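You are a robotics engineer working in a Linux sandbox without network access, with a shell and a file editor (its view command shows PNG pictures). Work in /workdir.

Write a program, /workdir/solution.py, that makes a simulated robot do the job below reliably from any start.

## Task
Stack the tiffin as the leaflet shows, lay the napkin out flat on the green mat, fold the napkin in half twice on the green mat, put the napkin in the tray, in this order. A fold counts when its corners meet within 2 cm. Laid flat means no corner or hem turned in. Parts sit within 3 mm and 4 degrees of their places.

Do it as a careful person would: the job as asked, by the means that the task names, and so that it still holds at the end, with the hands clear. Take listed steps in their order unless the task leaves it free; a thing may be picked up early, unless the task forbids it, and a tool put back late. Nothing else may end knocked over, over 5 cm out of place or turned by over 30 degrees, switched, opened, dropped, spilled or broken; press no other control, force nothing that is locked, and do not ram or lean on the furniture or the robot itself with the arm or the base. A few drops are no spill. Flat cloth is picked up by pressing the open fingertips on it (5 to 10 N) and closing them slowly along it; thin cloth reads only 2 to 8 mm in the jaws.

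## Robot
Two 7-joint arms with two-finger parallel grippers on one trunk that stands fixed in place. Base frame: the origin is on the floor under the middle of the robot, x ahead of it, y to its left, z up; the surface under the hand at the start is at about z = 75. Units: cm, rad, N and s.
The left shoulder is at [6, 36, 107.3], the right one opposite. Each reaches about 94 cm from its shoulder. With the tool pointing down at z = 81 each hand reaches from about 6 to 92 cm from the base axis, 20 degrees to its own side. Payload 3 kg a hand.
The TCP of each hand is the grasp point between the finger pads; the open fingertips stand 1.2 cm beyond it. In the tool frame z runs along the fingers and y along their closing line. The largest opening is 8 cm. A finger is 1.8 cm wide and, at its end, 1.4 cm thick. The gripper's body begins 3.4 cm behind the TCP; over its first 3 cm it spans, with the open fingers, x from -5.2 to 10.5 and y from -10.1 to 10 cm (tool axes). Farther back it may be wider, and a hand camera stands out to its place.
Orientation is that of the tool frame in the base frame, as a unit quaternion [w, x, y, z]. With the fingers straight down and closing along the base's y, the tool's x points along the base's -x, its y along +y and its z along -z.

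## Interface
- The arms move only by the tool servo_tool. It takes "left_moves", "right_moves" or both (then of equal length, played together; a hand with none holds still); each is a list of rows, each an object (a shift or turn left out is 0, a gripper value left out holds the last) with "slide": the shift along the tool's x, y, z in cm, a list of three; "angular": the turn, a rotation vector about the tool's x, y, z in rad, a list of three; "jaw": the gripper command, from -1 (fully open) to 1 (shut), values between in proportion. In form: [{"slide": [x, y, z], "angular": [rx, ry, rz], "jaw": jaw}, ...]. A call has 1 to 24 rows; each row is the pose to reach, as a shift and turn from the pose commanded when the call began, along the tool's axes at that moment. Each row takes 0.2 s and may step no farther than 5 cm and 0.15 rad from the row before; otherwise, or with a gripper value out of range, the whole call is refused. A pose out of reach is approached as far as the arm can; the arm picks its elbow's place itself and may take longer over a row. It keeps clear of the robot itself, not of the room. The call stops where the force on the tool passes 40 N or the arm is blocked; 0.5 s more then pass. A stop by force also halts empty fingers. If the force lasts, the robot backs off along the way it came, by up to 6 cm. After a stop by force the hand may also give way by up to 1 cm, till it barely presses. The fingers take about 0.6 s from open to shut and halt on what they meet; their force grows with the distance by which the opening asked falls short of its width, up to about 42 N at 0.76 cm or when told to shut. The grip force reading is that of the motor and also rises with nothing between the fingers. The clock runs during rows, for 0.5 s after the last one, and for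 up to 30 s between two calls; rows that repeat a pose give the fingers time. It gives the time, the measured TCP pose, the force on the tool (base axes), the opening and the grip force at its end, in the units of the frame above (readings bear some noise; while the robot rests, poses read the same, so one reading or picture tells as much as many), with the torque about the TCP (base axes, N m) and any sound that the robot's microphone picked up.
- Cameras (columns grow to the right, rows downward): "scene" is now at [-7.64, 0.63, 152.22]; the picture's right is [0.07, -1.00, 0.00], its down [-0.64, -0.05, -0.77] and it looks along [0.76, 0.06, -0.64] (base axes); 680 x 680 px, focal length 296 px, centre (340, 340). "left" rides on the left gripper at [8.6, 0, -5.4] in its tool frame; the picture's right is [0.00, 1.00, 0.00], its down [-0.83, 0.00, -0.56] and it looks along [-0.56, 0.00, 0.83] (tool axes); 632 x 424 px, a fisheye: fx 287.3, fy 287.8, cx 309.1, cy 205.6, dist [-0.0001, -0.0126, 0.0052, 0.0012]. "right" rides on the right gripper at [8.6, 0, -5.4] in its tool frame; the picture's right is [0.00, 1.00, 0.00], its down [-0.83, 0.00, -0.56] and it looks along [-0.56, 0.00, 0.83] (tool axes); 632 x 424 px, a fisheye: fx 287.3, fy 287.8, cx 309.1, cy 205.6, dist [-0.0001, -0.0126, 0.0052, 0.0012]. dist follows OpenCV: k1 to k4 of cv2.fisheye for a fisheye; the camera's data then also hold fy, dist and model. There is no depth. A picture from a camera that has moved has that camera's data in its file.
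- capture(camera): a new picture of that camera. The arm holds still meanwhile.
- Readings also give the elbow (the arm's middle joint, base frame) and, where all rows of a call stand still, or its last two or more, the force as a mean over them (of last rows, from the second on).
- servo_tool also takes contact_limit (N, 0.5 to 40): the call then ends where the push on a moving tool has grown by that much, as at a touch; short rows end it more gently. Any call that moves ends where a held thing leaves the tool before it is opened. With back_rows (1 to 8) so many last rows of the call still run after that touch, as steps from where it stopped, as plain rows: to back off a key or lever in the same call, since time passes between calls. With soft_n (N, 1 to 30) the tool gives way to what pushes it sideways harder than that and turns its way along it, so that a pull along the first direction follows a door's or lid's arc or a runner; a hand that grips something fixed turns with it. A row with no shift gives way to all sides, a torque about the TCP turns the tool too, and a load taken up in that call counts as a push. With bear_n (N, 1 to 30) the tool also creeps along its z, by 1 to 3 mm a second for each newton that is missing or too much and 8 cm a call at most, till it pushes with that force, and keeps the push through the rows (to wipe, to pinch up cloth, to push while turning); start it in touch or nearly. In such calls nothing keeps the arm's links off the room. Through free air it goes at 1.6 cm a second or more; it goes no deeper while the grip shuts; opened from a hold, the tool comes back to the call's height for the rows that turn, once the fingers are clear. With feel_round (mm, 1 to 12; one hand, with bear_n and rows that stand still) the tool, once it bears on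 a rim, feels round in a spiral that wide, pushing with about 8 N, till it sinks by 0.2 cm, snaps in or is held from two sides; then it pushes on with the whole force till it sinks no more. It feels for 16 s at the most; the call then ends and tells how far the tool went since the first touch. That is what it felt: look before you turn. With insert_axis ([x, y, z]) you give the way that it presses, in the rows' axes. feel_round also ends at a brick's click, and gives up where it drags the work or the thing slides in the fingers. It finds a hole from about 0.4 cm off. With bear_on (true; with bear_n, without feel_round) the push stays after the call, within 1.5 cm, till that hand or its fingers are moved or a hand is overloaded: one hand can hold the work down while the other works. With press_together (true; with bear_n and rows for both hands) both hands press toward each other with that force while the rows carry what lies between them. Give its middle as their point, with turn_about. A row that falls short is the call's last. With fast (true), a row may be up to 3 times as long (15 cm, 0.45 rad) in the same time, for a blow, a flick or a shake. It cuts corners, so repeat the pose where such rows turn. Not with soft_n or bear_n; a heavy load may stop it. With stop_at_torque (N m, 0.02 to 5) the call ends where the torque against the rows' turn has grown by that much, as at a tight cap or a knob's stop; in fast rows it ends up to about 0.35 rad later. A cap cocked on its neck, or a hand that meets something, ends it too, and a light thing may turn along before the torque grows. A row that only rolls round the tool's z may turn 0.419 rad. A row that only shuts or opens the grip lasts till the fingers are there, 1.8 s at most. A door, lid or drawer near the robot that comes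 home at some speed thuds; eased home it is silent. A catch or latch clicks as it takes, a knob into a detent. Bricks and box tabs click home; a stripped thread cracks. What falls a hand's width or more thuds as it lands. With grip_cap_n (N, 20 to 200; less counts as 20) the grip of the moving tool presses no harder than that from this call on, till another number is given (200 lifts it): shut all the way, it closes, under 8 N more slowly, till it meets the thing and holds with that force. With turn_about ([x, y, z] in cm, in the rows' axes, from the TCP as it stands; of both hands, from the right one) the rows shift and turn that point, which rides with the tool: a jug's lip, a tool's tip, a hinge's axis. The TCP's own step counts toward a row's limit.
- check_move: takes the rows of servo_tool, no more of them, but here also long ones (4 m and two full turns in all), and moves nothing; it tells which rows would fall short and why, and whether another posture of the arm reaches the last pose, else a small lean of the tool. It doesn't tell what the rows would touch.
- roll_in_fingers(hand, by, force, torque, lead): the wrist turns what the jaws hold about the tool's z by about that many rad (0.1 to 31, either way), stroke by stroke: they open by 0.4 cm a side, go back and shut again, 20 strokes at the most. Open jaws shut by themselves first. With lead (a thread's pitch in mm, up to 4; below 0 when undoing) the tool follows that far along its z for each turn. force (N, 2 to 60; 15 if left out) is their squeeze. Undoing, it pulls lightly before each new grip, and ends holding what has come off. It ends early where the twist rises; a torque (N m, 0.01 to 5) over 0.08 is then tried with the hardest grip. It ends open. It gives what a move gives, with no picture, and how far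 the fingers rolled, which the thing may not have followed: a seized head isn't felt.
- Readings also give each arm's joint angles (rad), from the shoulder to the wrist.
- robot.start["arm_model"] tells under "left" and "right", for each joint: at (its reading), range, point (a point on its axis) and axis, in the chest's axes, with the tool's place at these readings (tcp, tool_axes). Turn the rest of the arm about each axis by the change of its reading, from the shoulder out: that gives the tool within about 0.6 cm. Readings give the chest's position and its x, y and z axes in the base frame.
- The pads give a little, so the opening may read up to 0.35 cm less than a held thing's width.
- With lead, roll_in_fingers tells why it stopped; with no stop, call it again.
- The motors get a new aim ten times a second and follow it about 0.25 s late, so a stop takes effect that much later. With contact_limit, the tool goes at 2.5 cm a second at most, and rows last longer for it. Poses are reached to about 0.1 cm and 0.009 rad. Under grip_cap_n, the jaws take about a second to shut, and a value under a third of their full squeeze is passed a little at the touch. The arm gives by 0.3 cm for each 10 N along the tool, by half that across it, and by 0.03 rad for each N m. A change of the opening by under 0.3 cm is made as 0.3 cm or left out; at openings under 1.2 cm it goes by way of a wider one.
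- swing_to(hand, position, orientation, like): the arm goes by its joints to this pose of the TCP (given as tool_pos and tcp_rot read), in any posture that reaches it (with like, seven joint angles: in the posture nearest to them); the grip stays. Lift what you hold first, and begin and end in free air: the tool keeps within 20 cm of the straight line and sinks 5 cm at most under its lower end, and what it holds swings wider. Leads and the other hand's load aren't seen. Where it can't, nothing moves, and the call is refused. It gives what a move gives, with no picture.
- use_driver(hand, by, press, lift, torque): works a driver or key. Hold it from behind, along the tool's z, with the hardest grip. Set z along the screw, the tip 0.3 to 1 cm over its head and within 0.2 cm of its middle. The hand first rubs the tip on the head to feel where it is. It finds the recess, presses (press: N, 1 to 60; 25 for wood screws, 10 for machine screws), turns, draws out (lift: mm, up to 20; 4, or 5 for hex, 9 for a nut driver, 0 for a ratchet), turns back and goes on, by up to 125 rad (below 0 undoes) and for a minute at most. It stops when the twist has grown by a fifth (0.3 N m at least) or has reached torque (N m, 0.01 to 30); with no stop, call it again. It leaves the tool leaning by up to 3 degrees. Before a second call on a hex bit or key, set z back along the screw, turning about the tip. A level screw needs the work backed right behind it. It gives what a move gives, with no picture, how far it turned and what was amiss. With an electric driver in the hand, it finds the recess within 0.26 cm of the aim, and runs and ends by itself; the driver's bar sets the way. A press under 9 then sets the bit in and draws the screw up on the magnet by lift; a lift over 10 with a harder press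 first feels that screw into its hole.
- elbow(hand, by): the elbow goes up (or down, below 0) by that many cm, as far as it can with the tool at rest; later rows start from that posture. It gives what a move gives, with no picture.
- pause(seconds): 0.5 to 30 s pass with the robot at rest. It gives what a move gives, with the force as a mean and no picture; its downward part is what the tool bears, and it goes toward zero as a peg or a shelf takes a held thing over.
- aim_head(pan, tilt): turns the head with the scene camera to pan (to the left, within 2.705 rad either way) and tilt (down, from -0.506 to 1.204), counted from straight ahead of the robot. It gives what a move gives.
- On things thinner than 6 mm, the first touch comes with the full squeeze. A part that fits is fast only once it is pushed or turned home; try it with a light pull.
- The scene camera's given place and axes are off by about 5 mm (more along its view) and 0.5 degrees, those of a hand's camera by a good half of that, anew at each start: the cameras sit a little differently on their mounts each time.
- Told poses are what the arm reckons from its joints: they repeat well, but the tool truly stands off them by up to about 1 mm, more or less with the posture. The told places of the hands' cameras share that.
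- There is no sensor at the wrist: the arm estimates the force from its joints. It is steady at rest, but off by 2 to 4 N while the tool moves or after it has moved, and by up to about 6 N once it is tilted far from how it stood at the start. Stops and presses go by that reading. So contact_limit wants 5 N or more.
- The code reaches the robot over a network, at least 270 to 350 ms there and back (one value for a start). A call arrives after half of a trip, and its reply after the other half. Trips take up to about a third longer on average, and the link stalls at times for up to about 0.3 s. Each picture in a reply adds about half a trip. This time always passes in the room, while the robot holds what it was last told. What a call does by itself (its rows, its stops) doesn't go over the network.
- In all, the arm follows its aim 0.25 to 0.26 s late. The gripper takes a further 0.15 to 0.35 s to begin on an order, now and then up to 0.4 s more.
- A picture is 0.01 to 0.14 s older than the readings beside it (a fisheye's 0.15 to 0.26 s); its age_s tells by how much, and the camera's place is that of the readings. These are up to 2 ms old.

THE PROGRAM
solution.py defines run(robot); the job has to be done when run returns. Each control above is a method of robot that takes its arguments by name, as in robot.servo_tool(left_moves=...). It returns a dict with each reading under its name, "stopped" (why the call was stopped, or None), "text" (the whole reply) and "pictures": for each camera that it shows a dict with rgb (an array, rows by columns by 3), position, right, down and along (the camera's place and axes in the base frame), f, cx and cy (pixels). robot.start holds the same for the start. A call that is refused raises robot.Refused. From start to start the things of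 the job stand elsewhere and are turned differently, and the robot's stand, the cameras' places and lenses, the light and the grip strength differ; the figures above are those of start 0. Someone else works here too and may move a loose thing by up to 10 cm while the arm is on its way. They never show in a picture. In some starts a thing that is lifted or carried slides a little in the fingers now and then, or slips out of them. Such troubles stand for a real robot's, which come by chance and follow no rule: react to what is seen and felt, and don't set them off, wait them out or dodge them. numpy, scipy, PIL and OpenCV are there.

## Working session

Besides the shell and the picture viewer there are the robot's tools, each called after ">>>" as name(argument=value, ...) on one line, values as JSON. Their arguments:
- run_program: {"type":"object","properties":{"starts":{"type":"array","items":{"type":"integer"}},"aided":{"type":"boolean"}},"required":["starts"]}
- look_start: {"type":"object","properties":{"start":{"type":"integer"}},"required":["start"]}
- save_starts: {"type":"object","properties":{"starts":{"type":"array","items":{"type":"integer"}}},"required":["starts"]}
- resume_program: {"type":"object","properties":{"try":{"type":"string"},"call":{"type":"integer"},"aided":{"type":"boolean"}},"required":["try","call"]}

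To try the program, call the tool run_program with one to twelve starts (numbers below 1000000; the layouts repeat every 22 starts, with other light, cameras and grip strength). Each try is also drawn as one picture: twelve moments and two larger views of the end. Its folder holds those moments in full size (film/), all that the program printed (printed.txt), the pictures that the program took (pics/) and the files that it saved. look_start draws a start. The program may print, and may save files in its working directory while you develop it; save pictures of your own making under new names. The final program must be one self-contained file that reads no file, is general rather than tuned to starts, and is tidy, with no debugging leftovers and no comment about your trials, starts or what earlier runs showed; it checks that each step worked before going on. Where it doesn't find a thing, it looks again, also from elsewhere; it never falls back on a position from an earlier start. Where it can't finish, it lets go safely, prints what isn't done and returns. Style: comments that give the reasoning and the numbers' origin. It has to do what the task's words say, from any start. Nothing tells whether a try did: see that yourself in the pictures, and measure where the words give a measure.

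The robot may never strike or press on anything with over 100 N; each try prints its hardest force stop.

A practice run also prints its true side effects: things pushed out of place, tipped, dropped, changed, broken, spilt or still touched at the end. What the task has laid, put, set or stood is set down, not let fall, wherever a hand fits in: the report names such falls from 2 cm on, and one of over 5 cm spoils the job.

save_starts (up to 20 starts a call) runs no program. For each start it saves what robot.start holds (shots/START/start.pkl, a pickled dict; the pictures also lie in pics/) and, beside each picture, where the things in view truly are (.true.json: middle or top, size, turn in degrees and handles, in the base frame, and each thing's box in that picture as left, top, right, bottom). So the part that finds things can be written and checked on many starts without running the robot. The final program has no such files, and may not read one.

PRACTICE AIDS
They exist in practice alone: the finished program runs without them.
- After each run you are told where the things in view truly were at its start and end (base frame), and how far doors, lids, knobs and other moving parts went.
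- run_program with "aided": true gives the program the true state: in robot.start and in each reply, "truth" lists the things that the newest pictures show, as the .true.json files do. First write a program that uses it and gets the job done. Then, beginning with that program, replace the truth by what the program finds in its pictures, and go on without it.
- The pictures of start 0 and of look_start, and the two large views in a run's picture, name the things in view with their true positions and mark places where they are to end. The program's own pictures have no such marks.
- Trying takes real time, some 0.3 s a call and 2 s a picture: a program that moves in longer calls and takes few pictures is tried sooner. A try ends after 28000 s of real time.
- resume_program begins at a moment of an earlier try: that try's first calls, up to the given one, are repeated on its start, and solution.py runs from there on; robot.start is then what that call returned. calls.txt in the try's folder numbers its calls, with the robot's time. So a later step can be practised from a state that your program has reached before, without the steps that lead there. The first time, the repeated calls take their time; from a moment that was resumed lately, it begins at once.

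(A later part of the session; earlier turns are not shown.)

```bash
cd /workdir; cat src/c_find.py src/d_cell.py src/e_tiffin.py
```

```text
# ---------------------------------------------------------------- finding things by their edges

def circle(radius, z, count=32):
    """A wire is an array of [points, points a little farther along it]."""
    angles = np.linspace(0, 2 * PI, count, endpoint=False) + np.array([[0.0], [0.02]])
    return lifted(radius * np.stack([np.cos(angles), np.sin(angles)], -1), z)


def line(start, end, count=8):
    points = np.linspace(start, end, count)
    return np.array([points, points + 0.1 * unit(points[-1] - points[0])])


def joined(*wires):
    return np.concatenate(wires, axis=1)


def turned(points, angle):
    return points @ Rotation.from_rotvec([0.0, 0.0, angle]).as_matrix().T


def wire_fit(pictures, wire, places, blur):
    """Mean edge fit of the wire at each of the places; what no picture shows counts as no edge."""
    points, ahead = (np.asarray(places)[..., None, :] + part for part in wire)
    fits, seen = np.array([picture.edge_fit(points, ahead, blur) for picture in pictures]).swapaxes(0, 1)
    return (fits * seen).sum((0, -1)) / np.maximum(seen.sum((0, -1)), 0.7 * wire.shape[1] * math.sqrt(len(pictures)))


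def best_places(pictures, wire, centre, half, count=1, z=TABLE):
    """The places within `half` of the centre where the wire fits best, as [(fit, xy), ...]."""
    xy = Plan(centre, half, 0.3).xy
    fit = np.array([wire_fit(pictures, wire, lifted(row, z), 2.0) for row in xy])
    peaks = np.argwhere(fit == ndimage.maximum_filter(fit, 11))
    found = []
    for peak in peaks[np.argsort(-fit[tuple(peaks.T)])[:count]]:
        near = Plan(xy[tuple(peak)], 0.35, 0.05).xy.reshape(-1, 2)
        close = wire_fit(pictures, wire, lifted(near, z), 0.8)
        found.append((close.max(), near[close.argmax()]))
    return sorted(found, key=lambda place: -place[0])


def fit_turning(pictures, wire, xy):
    """(fit, xy, turn) of a wire that stands on the table near xy, turned any way."""
    turns = np.arange(-PI, PI, 0.03)
    fits = [wire_fit(pictures, turned(wire, turn), lifted(xy, TABLE), 2.0) for turn in turns]
    values = np.r_[xy, turns[np.argmax(fits)]]
    best = optimize.minimize(lambda v: -wire_fit(pictures, turned(wire, v[2]), lifted(v[:2], TABLE), 0.8), values,
                             method='Nelder-Mead', options={'initial_simplex': values + np.eye(4, 3) * [0.2, 0.2, 0.03]})
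    return -best.fun, best.x[:2], best.x[2]


def fit_in_hand(picture, wire):
    """(fit, slide, swing) of a held wire, given from the TCP: it can only move in the plane of the pads."""
    x, y, z = tool_axes(picture.hand_pose).T
    slides = box_points((-0.9, 0.9), (0, 0), (-0.8, 1.6), count=(19, 1, 25)) @ np.array([x, y, z])
    swings = np.linspace(-0.4, 0.4, 33)
    fits = np.array([wire_fit([picture], wire @ Rotation.from_rotvec(y * swing).as_matrix().T,
                              picture.hand_pose[:3] + slides, 1.5) for swing in swings])
    swing, slide = np.unravel_index(fits.argmax(), fits.shape)
    return fits.max(), slides[slide], swings[swing]


def colour_at(pictures, xy, radius, z):
    """The usual colour on a level circle, over all the pictures that show it."""
    points = circle(radius, z)[0] + lifted(xy, 0.0)
    colours = np.concatenate([picture.colours(points)[picture.sees(points)] for picture in pictures])
    return np.median(colours, 0) + 1 if len(colours) else np.ones(3)


# ---------------------------------------------------------------- the robot at its table

OVER = 97.0     # a hand at this height clears the stacked tiffin (90.5), even with a tin (4.6) hanging from it


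def hand_boxes(opening):
    """Middles and half sizes of boxes round the fingers, knuckles, body, camera and wrist (tool frame)."""
    y = opening / 2
    spans = np.array([((-1.0, 1.0), (-y - 1.5, y + 1.5), (-1.0, 1.2)),
                      ((-1.3, 1.3), (-y - 3.6, y + 3.6), (-3.4, -1.0)),
                      ((-5.2, 5.2), (-10.1, 10.1), (-13.0, -3.4)),
                      ((5.2, 10.5), (-3.5, 3.5), (-10.0, -3.4)),
                      ((-6.0, 6.0), (-6.0, 6.0), (-30.0, -13.0))])
    return spans.mean(2), np.ptp(spans, axis=2) / 2


def reaches(hand, p):
    """The arm is not quite straight, and its last joint (-3.65 to 2.08 on the left) is off its stops."""
    return stretch(hand, p) < 70.5 and -3.3 < SIDE[hand] * (p[3] - azimuth(hand, p)) < 1.85


class Cell:
    """Takes pictures, knows what stands where, and keeps the hands clear of it."""

    def __init__(self, robot):
        self.arms = Arms(robot)
        self.mounts = {hand: np.zeros(6) for hand in HANDS}
        self.mat = None
        self.obstacles = {}

    def picture(self, hand):
        data = self.arms.robot.capture(camera=hand)['pictures'][hand]
        return Picture(data, self.arms.at[hand], self.arms.width(hand), self.mounts[hand])

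    def clearance(self, p, opening, ignore=()):
        """The least distance from a hand in this pose to the known things."""
        points = np.concatenate([points for name, points in self.obstacles.items() if name not in ignore])
        middles, halves = hand_boxes(opening)
        beyond = np.abs(((points - p[:3]) @ tool_axes(p))[:, None] - middles) - halves
        return np.linalg.norm(np.maximum(beyond, 0.0), axis=-1).min()

    @staticmethod
    def parked(hand):
        return pose((38.0, 58.0 * SIDE[hand]), 104.0)

    def travel(self, hand, goal, **options):
        """Goes up, across and down to the goal. The other hand gets out of the way first."""
        arms, other = self.arms, OTHER[hand]
        if dist(arms.at[other][:3], self.parked(other)[:3]) > 1:
            arms.go(other, shifted(arms.at[other], z=max(arms.at[other][2], OVER)), self.parked(other))
        if 'opening' in options and arms.at[hand][2] < TABLE + 8:      # the fingers move only clear of things
            arms.rise([hand], TABLE + 9)
        ends = [shifted(p, z=max(p[2], OVER)) for p in (arms.at[hand], goal)]
        return arms.go(hand, *ends, goal, **options)

    def look(self, hand, target, height=30.0, turn=0.0, back=9.0):
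        self.travel(hand, view_pose(hand, np.asarray(target, float), height, turn, back), opening=8)
        return self.picture(hand)

    def survey(self):
        """Finds the mat and, by its edges seen from several sides, how the hands' cameras are mounted."""
        for hand, y in (('left', 8), ('right', -25), ('left', 40), ('right', 0)):
            mat = rough_mat(self.look(hand, (64, y), 38, back=14))
            if mat is None:
                continue
            views = {hand: self.mat_views(hand, mat) for hand in (hand, OTHER[hand])}
            self.mat, self.mounts, quality = calibrate(views, mat)
            if quality > 0.7:
                break
        else:
            raise GiveUp('the green mat is not to be seen')
        # The leaflet stands right behind the mat, is up to 4 cm wider on a side and leans back 0.6 cm a cm.
        leaflet = box_points((0, 0), (-23, 23), (0, 27), count=(1, 24, 14))
        leaflet[:, 0] = self.mat[3] / 2 + 0.4 + 0.6 * leaflet[:, 2]
        self.obstacles['leaflet'] = turned(leaflet, self.mat[2]) + lifted(self.mat[:2], TABLE)

    def mat_views(self, hand, mat):
        """Two views from above and two from close by: only near and far together tell a shift from a turn."""
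        pictures = [self.look(hand, mat[:2], turn=turn) for turn in (-SIDE[hand], SIDE[hand])]
        near_edge = mat[:2] - heading(mat[2]) * (mat[3] / 2 - 1)
        for turn in (0.8, -0.8):
            low = pose(near_edge, MAT + 5, mat[2] + turn)
            if len(pictures) == 2:
                self.travel(hand, low)
            else:
                self.arms.go(hand, low)
            pictures.append(self.picture(hand))
        return pictures


# ---------------------------------------------------------------- the tiffin

# The order is the leaflet's. Sizes were measured in pictures and by touch; heights count from the table.
PARTS = ('rice tin', 'dal tin', 'stew tin', 'lid')
NEST = 3.9          # a tin is 4.6 high and sinks 0.7 into the one below
FLOOR = 0.3         # the carrier's base plate
BASE = circle(4.52, 0.4)
FRAME = joined(line((6.1, -2.5, 7.5), (6.1, 2.5, 7.5)),     # the bail hangs towards x, the posts stand along y
               *(line((x, y, 2.0), (x, y, 12.0)) for x in (-0.8, 0.8) for y in (-5.0, 5.0)))

# The wire of a part's rim, that rim's height, the radius and height of the grip, and the opening for it.
Kind = collections.namedtuple('Kind', 'rim height radius grip opening')
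# A tin is pinched by its wall, with the fingertips just short of the food; the lid by its knob (2.3 wide).
TIN = Kind(joined(circle(4.55, 0.0), circle(4.67, 0.0)), height=4.58, radius=4.61, grip=4.2, opening=2.0)
LID = Kind(circle(4.76, 0.0, 64), height=0.8, radius=0.0, grip=3.0, opening=5.0)


def kind_of(name):
    return LID if name == 'lid' else TIN


def food_in(pictures, xy):
    """Green and blue as shares of red are about 0.45 and 0.2 in stew, 0.75 and 0.2 in dal, 0.95 and 0.9 in rice."""
    red, green, blue = colour_at(pictures, xy, 2.0, TABLE + 3.5)
    return 'rice tin' if blue > 0.6 * red else 'dal tin' if green > 0.6 * red else 'stew tin'


def has_knob(pictures, xy):
    """The black knob is about half as bright as the lid round it."""
    return colour_at(pictures, xy, 0.5, TABLE + 3.4).sum() < 0.7 * colour_at(pictures, xy, 3.0, TABLE + 1.4).sum()


def find_parts(pictures, centre, half):
    """{name: xy} of the tins and the lid. True rims fit by 0.4 and more, chance ones by 0.3 at most."""
    found = {}
    for fit, xy in best_places(pictures, TIN.rim, centre, half, 6, TABLE + TIN.height):
        if fit > 0.33:
            found.setdefault(food_in(pictures, xy), xy)
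    for fit, xy in best_places(pictures, LID.rim, centre, half, 6, TABLE + LID.height):
        if fit > 0.3 and has_knob(pictures, xy):
            found.setdefault('lid', xy)
    return found


def top_ring(count):
    """The topmost circle of the carrier with so many parts in it."""
    kind = kind_of(PARTS[count - 1])
    return kind.rim + [0, 0, FLOOR + NEST * (count - 1) + kind.height] if count else BASE


def find_stack(pictures, count, centre, half):
    """(fit, axis, the way that the bail hangs): the ring gives likely places, posts and bail decide."""
    ring = top_ring(count)
    return max((fit_turning(pictures, joined(ring, FRAME), xy) for _, xy in best_places(pictures, ring, centre, half, 6)),
               key=lambda found: found[0])


class Tiffin:
    """Stacks the tins and the lid in the carrier, with the hand on whose side it stands."""

    def __init__(self, cell):
        self.cell, self.arms = cell, cell.arms
        self.hand = self.axis = self.bail = None
        self.places = {}
        self.count = 0

    def stack(self):
        if not any(self.look_round(hand) for hand in HANDS):
            raise GiveUp('the carrier is not to be seen')
        failures = 0
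        while self.count < len(PARTS):
            name = PARTS[self.count]
            if name in self.places and self.put_on(name):
                continue
            failures += 1
            if failures > 12 or not self.look_round(self.hand):
                raise GiveUp(f'the {name} could not be stacked')

    def look_round(self, hand):
        """Finds the carrier and the loose parts anew, if need be from three more sides. True if the carrier is seen."""
        side, seen = SIDE[hand], False
        centre = self.cell.mat[:2] + (0, 32 * side)
        for turns in ((1.2, 0.0, -1.2), (-0.6, 1.6, 0.6)):
            pictures = [self.cell.look(hand, centre + shift, 32, side * turn)
                        for turn, shift in zip(turns, ((0, 4 * side), (-9, -2 * side), (6, -6 * side)))]
            places = find_parts(pictures, centre, (32, 28))
            # A part that is nowhere on the table may have got into the carrier without being seen there.
            counts = [self.count] + [self.count + 1] * (self.hand is not None and PARTS[self.count] not in places)
            (fit, axis, bail), count = max(((find_stack(pictures, count, centre, (26, 22)), count) for count in counts),
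                                           key=lambda found: found[0][0])
            if fit > 0.27:      # the carrier fits by 0.35 and more, other things by 0.22 at most
                self.hand, self.axis, self.bail, self.count, seen = hand, axis, bail, count, True
                self.places = {name: xy for name, xy in places.items() if name in PARTS[count:] and dist(xy, axis) > 5}
                self.note_obstacles()
                if len(self.places) == len(PARTS) - count:
                    break
        return seen

    def note_obstacles(self):
        posts = box_points((-0.8, 0.8), (-5.6, 5.6), (1, 14), (2, 2, 10))
        bail = box_points((1, 6.4), (-5.6, 5.6), (7, 11.5), (4, 7, 2))
        tins = [circle(4.8, FLOOR + NEST * k + 0.7)[0] for k in range(self.count + 1)]
        obstacles = self.cell.obstacles
        obstacles['tiffin'] = turned(np.concatenate([posts, bail] + tins), self.bail) + lifted(self.axis, TABLE)
        for name in PARTS:
            obstacles.pop(name, None)
        for name, xy in self.places.items():
            obstacles[name] = np.r_[circle(4.8, kind_of(name).height)[0], [[0, 0, 3.5]]] + lifted(xy, TABLE)

    def plan(self, name):
        """The hand's pose for taking the part and its yaw for setting it in, or None.

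        A tin goes in held on the side away from the bail, where the gripper's body passes between the posts.
        The lid can lie so far off that the fingers have to lean.
        """
        kind, hand, xy = kind_of(name), self.hand, self.places[name]
        easy = azimuth(hand, self.axis) - 0.7 * SIDE[hand]      # the middle of the wrist's range
        leans = (0.0,) if kind is TIN else (0.0, 0.2, 0.4, 0.6, -0.2, -0.4, -0.6)
        best, best_merit = None, -math.inf
        for yaw, side, lean in itertools.product(np.arange(-4.5, 4.5, 0.13), (1, -1), leans):
            take = pose(xy + across(heading(yaw)) * side * kind.radius, TABLE + kind.grip, yaw, heading(yaw) * lean)
            yaw_in = nearest_turn(self.bail + side * PI / 2, easy) if kind is TIN else nearest_turn(self.bail, yaw, PI)
            if not reaches(hand, take) or not reaches(hand, pose(self.axis, TABLE + 8, yaw_in)):
                continue
            gap = self.cell.clearance(take, kind.opening, ignore=(name,))
            merit = min(gap, 3.0) - 3 * abs(lean) - 0.2 * abs(yaw - yaw_in) - 0.2 * abs(yaw - easy)
            if gap > 0.4 and merit > best_merit:
                best, best_merit = (take, yaw_in), merit
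        return best

    def take(self, name):
        """Looks at the part from just above, follows it if it has moved, and grips it. Gives the plan, or None."""
        arms, hand, kind = self.arms, self.hand, kind_of(name)
        for _ in range(3):
            plan = self.plan(name)
            if plan is None:
                return None
            take, yaw_in = plan
            self.cell.travel(hand, shifted(take, z=take[2] + 5), opening=kind.opening)
            picture = self.cell.picture(hand)
            fit, xy = best_places([picture], kind.rim, self.places[name], 2.0, z=TABLE + kind.height)[0]
            if fit < 0.27:
                return None
            shift, self.places[name] = xy - self.places[name], xy
            if np.linalg.norm(shift) < 0.8:
                take = shifted(take, shift)
                if arms.go(hand, shifted(take, z=take[2] + 3), take, step=1.0, contact_limit=6):
                    arms.jaws([hand], 0, 0)
                    if arms.holds(hand):
                        return take, yaw_in
                    arms.jaws([hand], kind.opening)
                return None
        return None

    def put_on(self, name):
        """Takes the part to the carrier and sets it in. True if it is then seen in its place."""
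        arms, hand, kind = self.arms, self.hand, kind_of(name)
        plan = self.take(name)
        if plan is None:
            return False
        take, yaw_in = plan
        rim = turned(lifted(self.places.pop(name), TABLE + kind.height) - take[:3], yaw_in - take[3])
        put = pose(self.axis - rim[:2], TABLE + FLOOR + NEST * self.count + kind.grip, yaw_in,
                   turned(lifted(take[4:], 0.0), yaw_in - take[3]))
        if not (self.cell.travel(hand, shifted(put, z=OVER), step=2.5) and self.set_in(put, kind, rim)):
            if arms.holds(hand):
                self.cell.travel(hand, shifted(take, z=take[2] + 3), step=2.5)
                arms.touch([hand], take[2] - 1.0)
            self.let_go(kind)
            return False
        self.let_go(kind)
        fit, xy = best_places([self.cell.picture(hand)], top_ring(self.count + 1), self.axis, 1.5)[0]
        if fit < 0.27 or dist(xy, self.axis) > 0.8:
            return False
        self.axis, self.count = xy, self.count + 1
        self.note_obstacles()
        return True

    def let_go(self, kind):
        self.arms.jaws([self.hand], kind.opening - 0.5, None)
        self.arms.rise([self.hand], OVER, step=2.5)

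    def set_in(self, put, kind, rim):
        """Lowers the held part to its seat, unless it has swung in the fingers or the carrier has gone."""
        arms, hand = self.arms, self.hand
        picture = self.cell.picture(hand)
        fit, slide, swing = fit_in_hand(picture, kind.rim + rim)
        if not arms.holds(hand) or fit > 0.2 and abs(swing) > 0.07:
            return False
        if fit > 0.2 and np.linalg.norm(slide) > 0.35:      # less than that is within the fit's own error
            put = shifted(put, -slide[:2], put[2] - slide[2])
        picture.hide(arms.at[hand][:3] + rim + np.r_[circle(4.8, 0.0)[0], circle(4.8, -kind.height)[0]])
        if best_places([picture], top_ring(self.count), self.axis, 0.3)[0][0] < 0.15:
            return False
        z = TABLE + 14.5 + kind.grip
        for shift in (0.0, 0.3, -0.3):
            aim = shifted(put, heading(self.bail) * shift)
            arms.go(hand, shifted(aim, z=max(z, arms.at[hand][2])), shifted(aim, z=z))
            self.lower(aim, kind)
            high = arms.at[hand][2] - put[2]
            # On its seat it stops within 0.3 of the height reckoned, on the rim below it 0.7 higher.
            if not arms.holds(hand) or not 0.45 < high < 1.3:
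                return arms.holds(hand) and -0.7 < high <= 0.45
            z = put[2] + 2.0
            arms.rise([hand], z)
        return False

    def lower(self, put, kind):
        """Lowers the held part till it bears.

        The posts leave a tin 1 mm a side, and one that comes 3 mm off their middle wedges in their flared
        ends (12.5 to 14 high). A wiggle lets it slide in; a smaller one does the same at the seat.
        """
        along, sideways = heading(self.bail), across(heading(self.bail))
        rows, z = [], self.arms.at[self.hand][2]
        while z > put[2] - 0.8:
            foot, phase = z - kind.grip - TABLE, len(rows) * PI / 2
            flare = np.interp(foot, (10.8, 12.0, 13.6, 14.4), (0.0, 0.33, 0.33, 0.0)) * (kind is TIN)
            nest = np.interp(z - put[2], (0.0, 0.4, 1.0, 1.3), (0.0, 0.15, 0.15, 0.0))
            rows.append((shifted(put, sideways * flare * math.sin(phase) + along * nest * math.cos(phase), z), None))
            z -= 0.15 if flare or z < put[2] + 1.8 else 0.5
        self.arms.play({self.hand: rows}, contact_limit=6)
```

```bash
cd /workdir; cat src/f_sight.py dev/prim.py dev/dbg.py dev/x3.py dev/off.py dev/mk.sh dev/last.sh dev/t9.py
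```

```text
# ---------------------------------------------------------------- seeing the napkin

NAPKIN = 27.3       # its side, measured lying flat


def redness(rgb):
    """About 0.45 on the napkin's checks, and near 0 or below on steel, wood, food and the mat in any light."""
    r, g, b = np.moveaxis(rgb + 6.0, -1, 0)
    return (r - g) / (r + g) - (g - b) / (g + b)


def disc(radius):
    return cv2.getStructuringElement(cv2.MORPH_ELLIPSE, (2 * round(radius) + 1,) * 2)


class Side:
    """A straight stretch of the napkin's outline. `hem` is near 1 if it runs with the stripes, as a hem does."""

    def __init__(self, start, end, hem):
        self.start, self.end, self.hem = start, end, hem
        self.length = dist(start, end)
        self.along = unit(end - start)
        self.out = -across(self.along)


class Sight:
    """The napkin as a picture shows it from above: its border, area and sides (anticlockwise)."""

    def __init__(self, picture, centre, half=32.0, z=MAT + 0.15):
        self.plan = plan = Plan(centre, half, 0.125)
        seen = picture.sees(plan.at(z))
        self.red = cv2.GaussianBlur(redness(picture.colours(plan.at(z))) * seen, (0, 0), 0.8)
        checks = self.red[self.red > 0.15]
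        level = 0.45 * np.percentile(checks, 75) if len(checks) > 300 else 1.0
        # The pale stripes between the checks are 0.9 wide.
        mask = cv2.morphologyEx((self.red > level).astype(np.uint8), cv2.MORPH_OPEN, disc(1))
        mask = cv2.morphologyEx(mask, cv2.MORPH_CLOSE, disc(1.0 / plan.cell))
        self.border, self.area = plan.outline(mask)
        self.found = self.area > 40
        if not self.found:
            return
        self.centre = self.border.mean(0)
        self.whole = bool(plan.read(cv2.erode(seen.astype(np.uint8), disc(4), borderValue=0), self.border).min() > 0.5)
        gx, gy = np.gradient(self.red)
        slope = (gx + 1j * gy) * cv2.erode(mask, disc(3))
        self.weave = slope ** 4 / (np.abs(slope) ** 2 + 1e-9)     # alike for stripes that cross at right angles
        corners = cv2.approxPolyDP(self.border.astype(np.float32), 0.6, True)[:, 0].astype(float)
        self.sides = [Side(p, q, self.runs_with_stripes(p, q)) for p, q in zip(corners, np.roll(corners, -1, 0))]

    def runs_with_stripes(self, start, end):
        along = unit(end - start)
        band = np.linspace(start, end, 60)[:, None] + np.linspace(0.4, 2.6, 12)[:, None] * across(along)
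        weave = self.plan.read(self.weave.real, band) + 1j * self.plan.read(self.weave.imag, band)
        return float((weave.sum() * np.exp(-4j * bearing(along))).real / (np.abs(weave).sum() + 1e-9))


def held_at(anchor, out, opening, z, yaw):
    return pose(np.asarray(anchor) + np.asarray(out) * opening / 2, z, yaw)

def gather(a, spots, span=6.0, f=8, hover=86, rate=0.35):
    """spots {hand: (anchor, out, yaw)}"""
    hands = list(spots)
    a.move({h: [held_at(an, o, span, max(hover, a.at[h][2] - 6), y), held_at(an, o, span, MAT + TIP + 1.0, y)] for h, (an, o, y) in spots.items()}, opening=span)
    a.touch(hands, MAT + TIP - 0.6)
    a.jaws(hands, span, span, span, bear_n=f)
    for _ in range(4):
        ws = list(np.arange(max(a.width(h) for h in hands) - rate, 1.3, -rate))[:20] + [0] * 3
        ok = a.play({h: [(held_at(an, o, w, a.at[h][2], y), w) for w in ws] for h, (an, o, y) in spots.items()}, bear_n=f)
        say(a, 'gather', hands)
        if ok:
            break

def spread(a, outs, span=6.0, f=5, rate=0.5, z=MAT, back=0.0):
    hands = list(outs)
    a.touch(hands, z + TIP - 0.6)
    a.jaws(hands, None, None, bear_n=f)
    ws = list(np.arange(1.5, span + 0.01, rate))
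    a.play({h: [(shifted(a.at[h], np.asarray(o) * (w / 2 - back * w / span)), w) for w in ws] for h, o in outs.items()}, bear_n=f)
    say(a, 'spread', hands)
    a.move({h: [shifted(a.at[h], z=a.at[h][2] + 2.5)] for h in hands}, step=1.0)

def taut(a, most=30):
    u = unit((a.at['left'] - a.at['right'])[:2]); more = (most - dist(a.at['left'][:3], a.at['right'][:3])) / 2
    a.move({h: [shifted(a.at[h], u * more * SIDE[h])] for h in HANDS}, step=0.5, contact_limit=6)
    s = dist(a.at['left'][:3], a.at['right'][:3]); log('taut', s)
    return s

def both(a, pts, y, span, **kw):
    return a.move({h: [pose((p[0], y + SIDE[h] * span / 2), p[1], a.at[h][3], (p[2] if len(p) > 2 else 0, 0)) for p in pts] for h in HANDS}, **kw)

def overhead(a, tag, y=2.5):
    a.rise(HANDS, 88)
    a.move({'left': [pose((48, 42), 104, 0.6)], 'right': [pose((67, y), 100, 0, (-0.37, 0))]}, opening=8)
    return nap(a, 'right', tag)

def pull_back(a, outs, more, span=8.0, f=5, z=MAT):
    hands = list(outs)
    a.touch(hands, z + TIP - 0.6)
    a.jaws(hands, None, None, *np.arange(1.5, span + 0.01, 0.65), span, bear_n=f)
    say(a, 'opened', hands)
    if more:
        a.move({h: [shifted(a.at[h], -np.asarray(o) * more)] for h, o in outs.items()}, step=0.7, bear_n=f)
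        say(a, 'pulled', hands)
    a.move({h: [shifted(a.at[h], z=a.at[h][2] + 2.5)] for h in hands}, step=1.0)

def drag(a, h, xy, by, yaw, f=5, z=MAT, hover=84):
    a.go(h, pose(xy, max(hover, a.at[h][2] - 8), yaw), pose(xy, z + TIP + 1.2, yaw), opening=0)
    a.touch([h], z + TIP - 0.6)
    a.go(h, a.at[h], shifted(a.at[h], np.asarray(by, float)), step=1.0, bear_n=f); say(a, 'dragged', [h])
    a.go(h, shifted(a.at[h], z=a.at[h][2] + 3), step=1.5)

def scoop(a, spots, span=5.0, gap=0.9, f=7, hover=86, rate=0.45):
    """spots {hand: (edge point, out, yaw)}"""
    hands = list(spots); w = span + gap
    P = {h: pose(np.asarray(e) + np.asarray(o) * (gap - w / 2), MAT + TIP + 0.9, y) for h, (e, o, y) in spots.items()}
    a.move({h: [shifted(p, z=max(hover, a.at[h][2] - 6)), p] for h, p in P.items()}, opening=w)
    a.touch(hands, MAT + TIP - 0.6)
    for k in range(4):
        ws = [w] * (2 if k == 0 else 0) + list(np.arange(max(a.width(h) for h in hands) - rate, 1.3, -rate)) + [0] * 3
        ok = a.jaws(hands, *ws, bear_n=f)
        say(a, 'scoop', hands)
        if ok:
            break

def pull_back(a, outs, total, span=8.0, f=5, z=MAT, rate=0.65):
    """the inner pad ends `total` behind the TCP's place"""
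    hands = list(outs)
    a.touch(hands, z + TIP - 0.6)
    ws = np.r_[np.arange(1.5, span, rate), span, span, span]
    k = np.linspace(0, 1, len(ws) + 1)[1:]
    a.play({h: [(a.at[h], None)] * 2 + [(shifted(a.at[h], -np.asarray(o) * (total - span / 2) * t), w) for t, w in zip(k, ws)] for h, o in outs.items()}, bear_n=f)
    say(a, 'pulled', hands)
    a.move({h: [shifted(a.at[h], z=a.at[h][2] + 2.5)] for h in hands}, step=1.0)

def scoop(a, spots, span=5.0, gap=0.9, f=7, hover=86, rate=0.3, z=MAT):
    """spots {hand: (edge point, out, yaw)}; the inner pad stays"""
    hands = list(spots); w = span + gap
    at = lambda h, w, z: pose(np.asarray(spots[h][0]) + np.asarray(spots[h][1]) * (w / 2 - span), z, spots[h][2])
    a.move({h: [at(h, w, max(hover, a.at[h][2] - 6)), at(h, w, z + TIP + 1.2)] for h in hands}, opening=w)
    a.touch(hands, z + TIP - 0.6)
    for k in range(4):
        ws = [w] * (2 if k == 0 else 0) + list(np.arange(max(a.width(h) for h in hands) - rate, 1.3, -rate)) + [0] * 3
        ok = a.play({h: [(at(h, v, a.at[h][2]), v) for v in ws] for h in hands}, bear_n=f)
        say(a, 'scoop', hands)
        if ok:
            break

def by_tip(xy, z, fwd, w, pitch, yaw):
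    """pose that puts the trailing pad's lower edge at xy, z"""
    fwd = np.asarray(fwd, float)
    return pose(np.asarray(xy) + fwd * (w / 2 * math.cos(pitch) - 1.2 * math.sin(pitch)), z + w / 2 * math.sin(pitch) + 1.2 * math.cos(pitch), yaw, fwd * pitch)

def sweep(a, ends, fwd, z, run, pitch=0.3, w=6.0):
    """ends {hand: xy of the trailing pad now}"""
    fwd = np.asarray(fwd, float)
    a.play({h: [(by_tip(xy, z, fwd, v, pitch, a.at[h][3]), v) for v in (1.5, 3, 4.5, w, w, w)] for h, xy in ends.items()})
    nap(a, list(ends)[-1], 'opened')
    a.move({h: [by_tip(xy + fwd * run, z, fwd, w, pitch, a.at[h][3]), by_tip(xy + fwd * (run + 0.5), z + 3, fwd, w, pitch, a.at[h][3])] for h, xy in ends.items()}, step=1.0)
    nap(a, list(ends)[-1], 'swept')

def turn(a, ends, fwd, z, top, pitch=0.3):
    fwd = np.asarray(fwd, float)
    ways = {}
    for h, xy in ends.items():
        p0 = a.at[h]; Y = p0[3]
        ways[h] = [by_tip(p0[:2] + (xy - p0[:2]) * t, zz, fwd, 0, pitch * k, Y) for t, zz, k in ((0.03, MAT + 2, 0), (0.25, MAT + top, 0.2), (0.65, MAT + top, 0.8), (0.92, z + 1.5, 1), (1, z, 1))]
    a.move(ways, step=1.5)

def sweep(a, ends, fwd, z, run, pitch=0.35, w=4.5):
    """z: the top of the cloth"""
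    fwd = np.asarray(fwd, float); hands = list(ends)
    a.play({h: [(by_tip(xy, z + 1.2 - 0.05 * k, fwd, v, pitch, a.at[h][3]), v) for k, v in enumerate((1.5, 2.5, 3.5, w, w, w))] for h, xy in ends.items()})
    nap(a, hands[-1], 'opened')
    a.move({h: [by_tip(xy + fwd * run, z + 0.9, fwd, w, pitch, a.at[h][3])] for h, xy in ends.items()}, step=0.8)
    nap(a, hands[-1], 'swept')
    a.touch(hands, a.at[hands[0]][2] - 1.3)
    a.jaws(hands, None, None, None, bear_n=6)
    a.move({h: [shifted(a.at[h], -fwd * 0.3, a.at[h][2] + 2), shifted(a.at[h], -fwd * 3, a.at[h][2] + 6)] for h in hands}, step=2)
    nap(a, hands[-1], 'patted')

def scoop(a, spots, span=6.2, gap=0.9, f=8, hover=86, rate=0.3, z=MAT):
    """spots {hand: (edge point, out, yaw)}; the inner pad stays"""
    hands = list(spots); w = span + gap
    at = lambda h, w, z: pose(np.asarray(spots[h][0]) + np.asarray(spots[h][1]) * (w / 2 - span), z, spots[h][2])
    a.move({h: [at(h, w, max(hover, a.at[h][2] - 6)), at(h, w, z + TIP + 1.2)] for h in hands}, opening=w)
    a.touch(hands, z + TIP - 0.6)
    a.jaws(hands, None, None, None, bear_n=f)
    for k in range(4):
        ws = list(np.arange(max(a.width(h) for h in hands) - rate, 1.3, -rate))[:21] + [0] * 3
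        ok = a.play({h: [(at(h, v, a.at[h][2]), v) for v in ws] for h in hands}, bear_n=f)
        say(a, 'scoop', hands)
        if ok:
            break

SL = np.zeros(2)
def by_tip(xy, z, fwd, w, pitch, yaw):
    fwd = np.asarray(fwd, float)
    p = pose(xy, z + 0.9 * np.linalg.norm(SL), yaw, fwd * pitch + SL)
    R = tool_axes(p); yv = R[:, 1] * np.sign(R[:2, 1] @ fwd)
    p[:3] += yv * w / 2 - R[:, 2] * 1.2
    return p

def pinch(a, spots, span=7.0, f=8, hover=86, rate=0.4, z=MAT):
    """spots {hand: (xy, yaw)}"""
    hands = list(spots)
    a.move({h: [pose(xy, max(hover, a.at[h][2] - 6), y), pose(xy, z + TIP + 1.5, y)] for h, (xy, y) in spots.items()}, opening=span)
    a.touch(hands, z + TIP - 0.6)
    a.jaws(hands, None, None, None, bear_n=f)
    for k in range(4):
        ws = list(np.arange(max(a.width(h) for h in hands) - rate, 1.3, -rate))[:21] + [0] * 3
        ok = a.play({h: [(shifted(a.at[h], (0.03 * (i % 2), 0)), v) for i, v in enumerate(ws)] for h in hands}, bear_n=f)
        say(a, 'pinch', hands)
        if ok:
            break

def iron(a, h, pin, fwd, yaw, z=MAT, w=8.0, f=5, lean=(0, 0), rate=0.65, hover=82):
    """the trailing pad's face stays at `pin`; the other finger opens along fwd"""
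    fwd = np.asarray(fwd, float); lean = np.asarray(lean, float)
    at = lambda v, zz: pose(np.asarray(pin) + fwd * v / 2 - lean * 1.2, zz, yaw, lean)
    a.go(h, at(0, max(hover, a.at[h][2] - 6)), at(0, z + TIP + 1.5), opening=0)
    a.touch([h], z + TIP - 0.6)
    a.jaws([h], None, None, bear_n=f)
    zz = a.at[h][2]
    a.play({h: [(at(v, zz), v) for v in list(np.arange(1.3, w, rate)) + [w, w, w]]}, bear_n=f)
    say(a, 'ironed', [h])
    nap(a, h, 'ironed')
    a.go(h, shifted(a.at[h], z=zz + 4.5), step=1.5)


# ======== dev only
np.set_printoptions(suppress=True, linewidth=200)
def _r(x):
    if isinstance(x, (np.ndarray, np.floating, float)): return np.round(x, 2)
    if isinstance(x, dict): return {k: _r(v) for k, v in x.items()}
    if isinstance(x, (tuple, list)): return '(' + ' '.join(str(_r(v)) for v in x) + ')'
    return x
def run(robot):
    import traceback
    try:
        main(robot)
    except GiveUp as e:
        log('GIVEUP', e)
    except Exception:
        log('CRASH', traceback.format_exc()[-900:])
def log(*a):
    with open('log.txt', 'a') as f:
        f.write(' '.join(str(_r(x)) for x in a).replace('array', '') + '\n')

_note = Arms.note
def note(self, r):
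    extra = [l for l in r['text'].split('\n') if not l.startswith(('left_', 'right_', 'time_s', 'chest', 'head', 'taken', 'left joints', 'right joints', 'truth', 'stops so far'))]
    if extra and r.get('stopped') is not None and 'changed by as much' not in r['stopped'] or (extra and not r.get('stopped') and hasattr(self, 'reply')):
        log('   !!', r.get('time_s'), str(extra)[:300])
    return _note(self, r)
Arms.note = note

def truth(r, name, key='centre'):
    for t in r.get('truth', []):
        if t['name'] == name and key in t:
            return t

def nap(a, cam, tag=''):
    r = a.robot.capture(camera=cam)
    t = truth(r, 'napkin')
    if t:
        c = np.array(t['own_corners'])
        log('   NAP', tag, t['own_corners'], 'open', t['lies_open'], 'top', t['top_z'], 'sides', np.round(np.linalg.norm(c - np.roll(c, -1, 0), axis=1), 1))
        return c
    log('   NAP', tag, 'not seen')

def say(a, tag, hands=HANDS):
    r = a.reply
    for h in hands:
        log(tag, h, 't', r['time_s'], a.at[h], 'F', r[h + '_wrist_force'], 'w', r[h + '_gripper_width'], 'q7', r[h + '_joint angles'][6], (r['stopped'] or '')[:20])

print = log
_pic = Cell.picture
def picture(self, hand):
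    r = self.arms.robot.capture(camera=hand)
    log('  pic', self.arms.reply['time_s'], ' '.join('%s %s %s|' % (t['name'][:9], t['centre'], t.get('tilt')) for t in r.get('truth', []) if t['name'] in ('rice tin', 'dal tin', 'stew tin', 'tiffin lid', 'tiffin carrier') and 'centre' in t))
    return Picture(r['pictures'][hand], self.arms.at[hand], self.arms.width(hand), self.mounts[hand])
Cell.picture = picture
def main(robot):
    cell = Cell(robot)
    cell.survey()
    log('mat', cell.mat, cell.mounts['left'][:3])
    Tiffin(cell).stack()
"""offline helpers: load the program's parts and saved pictures"""
import glob, json, sys, os
_src = ''.join(open(f).read() for f in sorted(glob.glob('/workdir/src/*.py')))
exec(compile(_src, 'src', 'exec'))
np.set_printoptions(suppress=True, linewidth=200, precision=2)
def load(path, opening=8.0, mount=np.zeros(6)):
    path = path.replace('.png', '')
    d = json.load(open(path + '.json'))
    for k in ('position', 'right', 'down', 'along', 'dist'): d[k] = np.array(d[k], float)
    d['rgb'] = cv2.imread(path + '.png')[:, :, ::-1].copy()
    C = np.array([d['right'], d['down'], d['along']]).T
    c, s = math.cos(CAMERA_TILT), math.sin(CAMERA_TILT)
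    L = np.array([[0, 1, 0], [-c, 0, -s], [-s, 0, c]]).T
    R = C @ L.T
    q = Rotation.from_matrix(R).as_quat()
    p = pose_from(d['position'] - R @ CAMERA, [q[3], *q[:3]], 0)
    P = Picture(d, p, opening, mount); P.path = path
    return P
def things(start):
    o = {}
    for f in ('scene', 'left', 'right'):
        for t in json.load(open(f'/workdir/shots/{start % 22}/pics/000_{f}.true.json'))['things']:
            o[t['name']] = np.array(t.get('centre', t.get('top')), float)
    return o
def pics(run, hand=None):
    return [f for f in sorted(glob.glob(f'/workdir/runs/{run}/pics/*_{hand or "*t"}.png')) if not os.path.basename(f).startswith('000')]
def sheet(out, ims, cols):
    h = max(i.shape[0] for i in ims); w = max(i.shape[1] for i in ims)
    W = np.zeros((h * ((len(ims) + cols - 1) // cols), w * cols, 3), np.uint8)
    for k, i in enumerate(ims): W[k // cols * h:k // cols * h + i.shape[0], k % cols * w:k % cols * w + i.shape[1]] = np.clip(i, 0, 255)
    cv2.imwrite(out, W[:, :, ::-1])
import re
def cal(run):
    L=[load(f) for f in pics(run,'left')[:5]]; R=[load(f) for f in pics(run,'right')[:4]]
    return calibrate({'left':L[1:],'right':R},rough_mat(L[0]))
def truths(run):
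    """picture path -> {name: (centre, tilt)} from the log"""
    lines=[l for l in open(f'/workdir/runs/{run}/log.txt') if l.startswith('  pic')]
    return {f:{m[0].strip():(np.array(eval(m[1])),float(m[2])) for m in re.findall(r'([a-z ]+) (\[[^\]]*\]) (\d+)\|',l[6:])} for f,l in zip(pics(run),lines)}
def draw(S, pic, label='', box=None, px=7, marks=()):
    c = S.centre if box is None else np.array(box[:2]); h = 23 if box is None else box[2]
    pl = Plan(c, h, 1 / px); im = np.ascontiguousarray(np.clip(pic.colours(pl.at(MAT + .15)) * 1.15, 0, 255)[::-1, ::-1]).astype(np.uint8); n = im.shape[0] - 1
    uv = lambda p: (int(round(n - (p[1] - pl.origin[1]) * px)), int(round(n - (p[0] - pl.origin[0]) * px)))
    for s in getattr(S, 'sides', []):
        cv2.line(im, uv(s.start + s.out * .5), uv(s.end + s.out * .5), (0, 255, 255) if s.hem > 0.4 else (255, 255, 0) if s.hem > 0.1 else (0, 0, 255), 1)
        if s.length > 9: cv2.putText(im, '%.0f' % s.length, uv((s.start + s.end) / 2 + s.out * 2), 0, 0.35, (255, 255, 255), 1)
    for m in marks: cv2.circle(im, uv(m), 3, (255, 0, 255), -1)
    cv2.putText(im, '%s A%.0f %s' % (label, S.area, '' if getattr(S, 'whole', 0) else 'cut'), (3, 12), 0, 0.4, (255, 255, 0), 1)
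    return im
#!/bin/bash
cd /workdir; cat src/[a-y]_*.py dev/dbg.py $(for x in "$@"; do echo dev/$x.py; done) > solution.py; python3 -c "import ast;ast.parse(open('solution.py').read())"
#!/bin/bash
# usage: last.sh N cols scale
cd /workdir; date; R=$(ls -d runs/* | tail -1); echo $R; cut -c1-190 $R/log.txt; tail -1 $R/calls.txt
python3 dev/mont.py v/a.png $2 $3 $(ls $R/pics/*t.png | tail -$1)
exec(open('/workdir/dev/off.py').read())
import time
F=[f'039_start{s}/pics/023_right' for s in (0,1,7,12,19)]+['008_start10/pics/015_left','008_start7/pics/015_left','008_start2/pics/029_right','015_start2/pics/052_right','016_start2/pics/073_right','017_start2/pics/067_right','021_start2/pics/109_right','024_start2/pics/102_right','029_start2/pics/134_right','038_start2/pics/212_left']
ims=[]
for f in F:
    g=glob.glob('/workdir/runs/'+f+'.png') or pics(f.split('/')[0],'right')[-1:]
    p=load(g[0]); t=time.time(); S=Sight(p,p.on_level(np.array([309,205.]),MAT)); 
    ims.append(draw(S,p,f[:11],px=6.5))
print(time.time()-t)
sheet('/workdir/v/a.png',ims,5)
```

```bash
cd /workdir; bash dev/mk.sh x3; wc -l solution.py
```

```text
875 solution.py
```

>>> run_program(starts=[2,19,1], aided=true)

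```text
start 2: the program ran to its end; ended at 239 s after 93 calls; force stops 0; side effects: none; picture: runs/045_start2/film.png
truly, at the start (base frame, cm): rice tin middle [56.4, 43.0, 77.3], turned -68.0 degrees; dal tin middle [72.5, 27.0, 77.3], turned -90.0 degrees; stew tin middle [70.7, 41.3, 77.3], turned -95.0 degrees; tiffin lid middle [84.5, 35.0, 76.7], turned -77.0 degrees; napkin middle [84.3, -33.9, 76.7], its own corners [[83.0, -24.0, 75.3], [88.5, -30.8, 75.1], [91.6, -40.3, 75.1], [76.8, -33.1, 75.1]], 26% lying open; green mat top [66.5, 2.5, 75.2], turned 90.0 degrees; tray top [59.4, -30.8, 75.5], turned -108.0 degrees; tray middle [59.4, -30.8, 76.4], turned -108.0 degrees; tiffin carrier middle [58.7, 27.0, 82.0], turned -90.0 degrees
truly, at the end (base frame, cm): rice tin middle [58.1, 27.0, 77.6], turned -69.0 degrees; dal tin middle [58.1, 27.0, 81.5], turned 172.0 degrees; stew tin middle [58.1, 27.1, 85.4], turned -91.0 degrees; tiffin lid middle [58.0, 27.1, 88.9], turned -32.0 degrees; napkin middle [84.3, -33.9, 76.7], its own corners [[83.0, -24.0, 75.3], [88.5, -30.8, 75.1], [91.6, -40.3, 75.1], [76.8, -33.1, 75.1]], 26% lying open; green mat top [66.5, 2.5, 75.2], turned 90.0 degrees; tray top [59.4, -30.8, 75.5], turned -108.0 degrees; tiffin carrier middle [58.6, 27.0, 82.0], turned -89.0 degrees; spice scoop middle [59.0, 58.0, 75.5], turned -20.0 degrees; tiffin leaflet middle [93.7, 4.5, 88.3], turned -90.0 degrees; salt cup middle [58.0, 66.5, 77.0], turned -90.0 degrees; tray middle [59.4, -30.8, 76.4], turned -108.0 degrees

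start 19: the program ran to its end; ended at 260 s after 103 calls; force stops 0; side effects: none; picture: runs/045_start19/film.png
truly, at the start (base frame, cm): rice tin middle [54.1, 61.7, 77.3], turned -89.0 degrees; dal tin middle [72.5, 47.0, 77.3], turned -90.0 degrees; stew tin middle [66.6, 62.6, 77.3], turned -98.0 degrees; tiffin lid middle [79.9, 61.8, 76.7], turned -96.0 degrees; napkin middle [84.3, -13.9, 76.7], its own corners [[83.0, -4.0, 75.3], [88.5, -10.8, 75.1], [91.6, -20.3, 75.1], [76.8, -13.1, 75.1]], 26% lying open; green mat top [66.5, 22.5, 75.2], turned 90.0 degrees; tray top [54.8, -12.6, 75.5], turned -121.0 degrees; tray middle [54.8, -12.6, 76.4], turned -121.0 degrees; spice scoop middle [59.0, 78.0, 75.5], turned -20.0 degrees; salt cup middle [58.0, 86.5, 77.0], turned -90.0 degrees
truly, at the end (base frame, cm): rice tin middle [58.2, 47.0, 77.6], turned -93.0 degrees; dal tin middle [58.2, 47.0, 81.5], turned -167.0 degrees; stew tin middle [58.2, 47.0, 85.4], turned -102.0 degrees; tiffin lid middle [58.1, 47.0, 88.7], turned -70.0 degrees; napkin middle [84.3, -13.9, 76.7], its own corners [[83.0, -4.0, 75.3], [88.5, -10.8, 75.1], [91.6, -20.3, 75.1], [76.8, -13.1, 75.1]], 26% lying open; green mat top [66.5, 22.5, 75.2], turned 90.0 degrees; tray top [54.8, -12.6, 75.5], turned -121.0 degrees; tiffin carrier middle [58.8, 47.0, 82.0], turned -90.0 degrees; spice scoop middle [59.0, 78.0, 75.5], turned -20.0 degrees; tiffin leaflet middle [93.1, 24.2, 88.3], turned -88.0 degrees; salt cup middle [58.0, 86.5, 77.0], turned -90.0 degrees

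start 1: the program ran to its end; ended at 184 s after 75 calls; force stops 0; side effects: none; picture: runs/045_start1/film.png
truly, at the start (base frame, cm): rice tin middle [45.2, 27.4, 77.3], turned -92.0 degrees; dal tin middle [71.8, 16.8, 77.3], turned -92.0 degrees; stew tin middle [69.9, 31.5, 77.3], turned -76.0 degrees; tiffin lid middle [84.2, 28.3, 76.7], turned -78.0 degrees; napkin middle [84.4, -43.9, 76.7], its own corners [[83.0, -34.0, 75.3], [88.5, -40.8, 75.1], [91.6, -50.3, 75.1], [76.8, -43.1, 75.1]], 26% lying open; green mat top [66.6, -7.5, 75.2], turned 90.0 degrees; tray top [60.5, -39.4, 75.5], turned -93.0 degrees; tiffin carrier middle [58.7, 17.0, 82.0], turned -90.0 degrees; tray middle [60.5, -39.4, 76.4], turned -93.0 degrees; tiffin leaflet middle [93.7, -5.5, 88.3], turned -90.0 degrees; spice scoop middle [59.0, 48.0, 75.5], turned -20.0 degrees
truly, at the end (base frame, cm): rice tin middle [58.2, 17.0, 77.6], turned -120.0 degrees; dal tin middle [58.3, 17.0, 81.5], turned 8.0 degrees; stew tin middle [58.3, 17.0, 85.4], turned -72.0 degrees; tiffin lid middle [58.2, 17.0, 88.7], turned -21.0 degrees; napkin middle [84.4, -43.9, 76.7], its own corners [[83.0, -34.0, 75.3], [88.5, -40.8, 75.1], [91.6, -50.3, 75.1], [76.8, -43.1, 75.1]], 26% lying open; green mat top [66.6, -7.5, 75.2], turned 90.0 degrees; tray top [60.5, -39.4, 75.5], turned -93.0 degrees; tiffin carrier middle [58.7, 17.0, 82.0], turned -91.0 degrees; spice scoop middle [59.0, 48.0, 75.5], turned -20.0 degrees; tray middle [60.5, -39.4, 76.4], turned -93.0 degrees; tiffin leaflet middle [93.7, -5.5, 88.3], turned -90.0 degrees; salt cup middle [58.0, 56.5, 77.0], turned -90.0 degrees
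```

```bash
cd /workdir; for s in 2 19 1; do echo == $s; grep -v '^  pic' runs/045_start$s/log.txt | cut -c1-250; tail -3 runs/045_start$s/log.txt | cut -c1-300; done; cat runs/045_start2/calls.txt | awk 'NR>25' | cut -c1-60 | paste - - - | column -t | head -40
```

```text
== 2
mat [66.53  2.59 -0.   32.33 34.78] [-0.07  0.15 -0.1 ]
  pic 218.1 rice tin [58.1, 27.0, 77.6] 0| dal tin [58.1, 27.0, 81.5] 0| stew tin [58.1, 27.0, 85.4] 0| tiffin li [84.5, 35.1, 76.7] 0| tiffin ca [58.6, 27.0, 82.0] 0|
  pic 228.6 rice tin [58.1, 27.0, 77.6] 0| dal tin [58.1, 27.0, 81.5] 0| stew tin [58.1, 27.0, 85.4] 0| tiffin li [58.3, 27.3, 95.6] 3| tiffin ca [58.6, 27.0, 82.0] 0|
  pic 238.1 rice tin [58.1, 27.0, 77.6] 0| dal tin [58.1, 27.0, 81.5] 0| stew tin [58.1, 27.1, 85.4] 0| tiffin li [58.0, 27.1, 88.9] 3| tiffin ca [58.6, 27.0, 82.0] 0|
== 19
mat [66.55 22.49 -0.   32.32 34.8 ] [-0.07  0.25 -0.57]
  pic 239.9 rice tin [58.2, 47.0, 77.6] 0| dal tin [58.2, 47.0, 81.5] 0| stew tin [58.3, 47.0, 85.4] 0| tiffin li [79.9, 61.8, 76.7] 0| tiffin ca [58.8, 47.0, 82.0] 0|
  pic 249.8 rice tin [58.2, 47.0, 77.6] 0| dal tin [58.2, 47.0, 81.5] 0| stew tin [58.3, 47.0, 85.4] 0| tiffin li [58.1, 47.0, 95.7] 0| tiffin ca [58.8, 47.0, 82.0] 0|
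  pic 259.7 rice tin [58.2, 47.0, 77.6] 0| dal tin [58.2, 47.0, 81.5] 0| stew tin [58.2, 47.0, 85.4] 0| tiffin li [58.1, 47.0, 88.7] 0| tiffin ca [58.8, 47.0, 82.0] 0|
== 1
mat [66.66 -7.51 -0.   32.33 34.79] [0.15 0.11 0.57]
  pic 163.2 rice tin [58.2, 17.0, 77.6] 0| dal tin [58.3, 17.0, 81.5] 0| stew tin [58.4, 17.0, 85.4] 0| tiffin li [84.2, 28.3, 76.7] 0| tiffin ca [58.7, 17.0, 82.0] 0|
  pic 173.1 rice tin [58.2, 17.0, 77.6] 0| dal tin [58.3, 17.0, 81.5] 0| stew tin [58.4, 17.0, 85.4] 0| tiffin li [58.2, 17.0, 95.8] 0| tiffin ca [58.7, 17.0, 82.0] 0|
  pic 183.1 rice tin [58.2, 17.0, 77.6] 0| dal tin [58.3, 17.0, 81.5] 0| stew tin [58.3, 17.0, 85.4] 0| tiffin li [58.2, 17.0, 88.7] 0| tiffin ca [58.7, 17.0, 82.0] 0|bash: column: command not found
```

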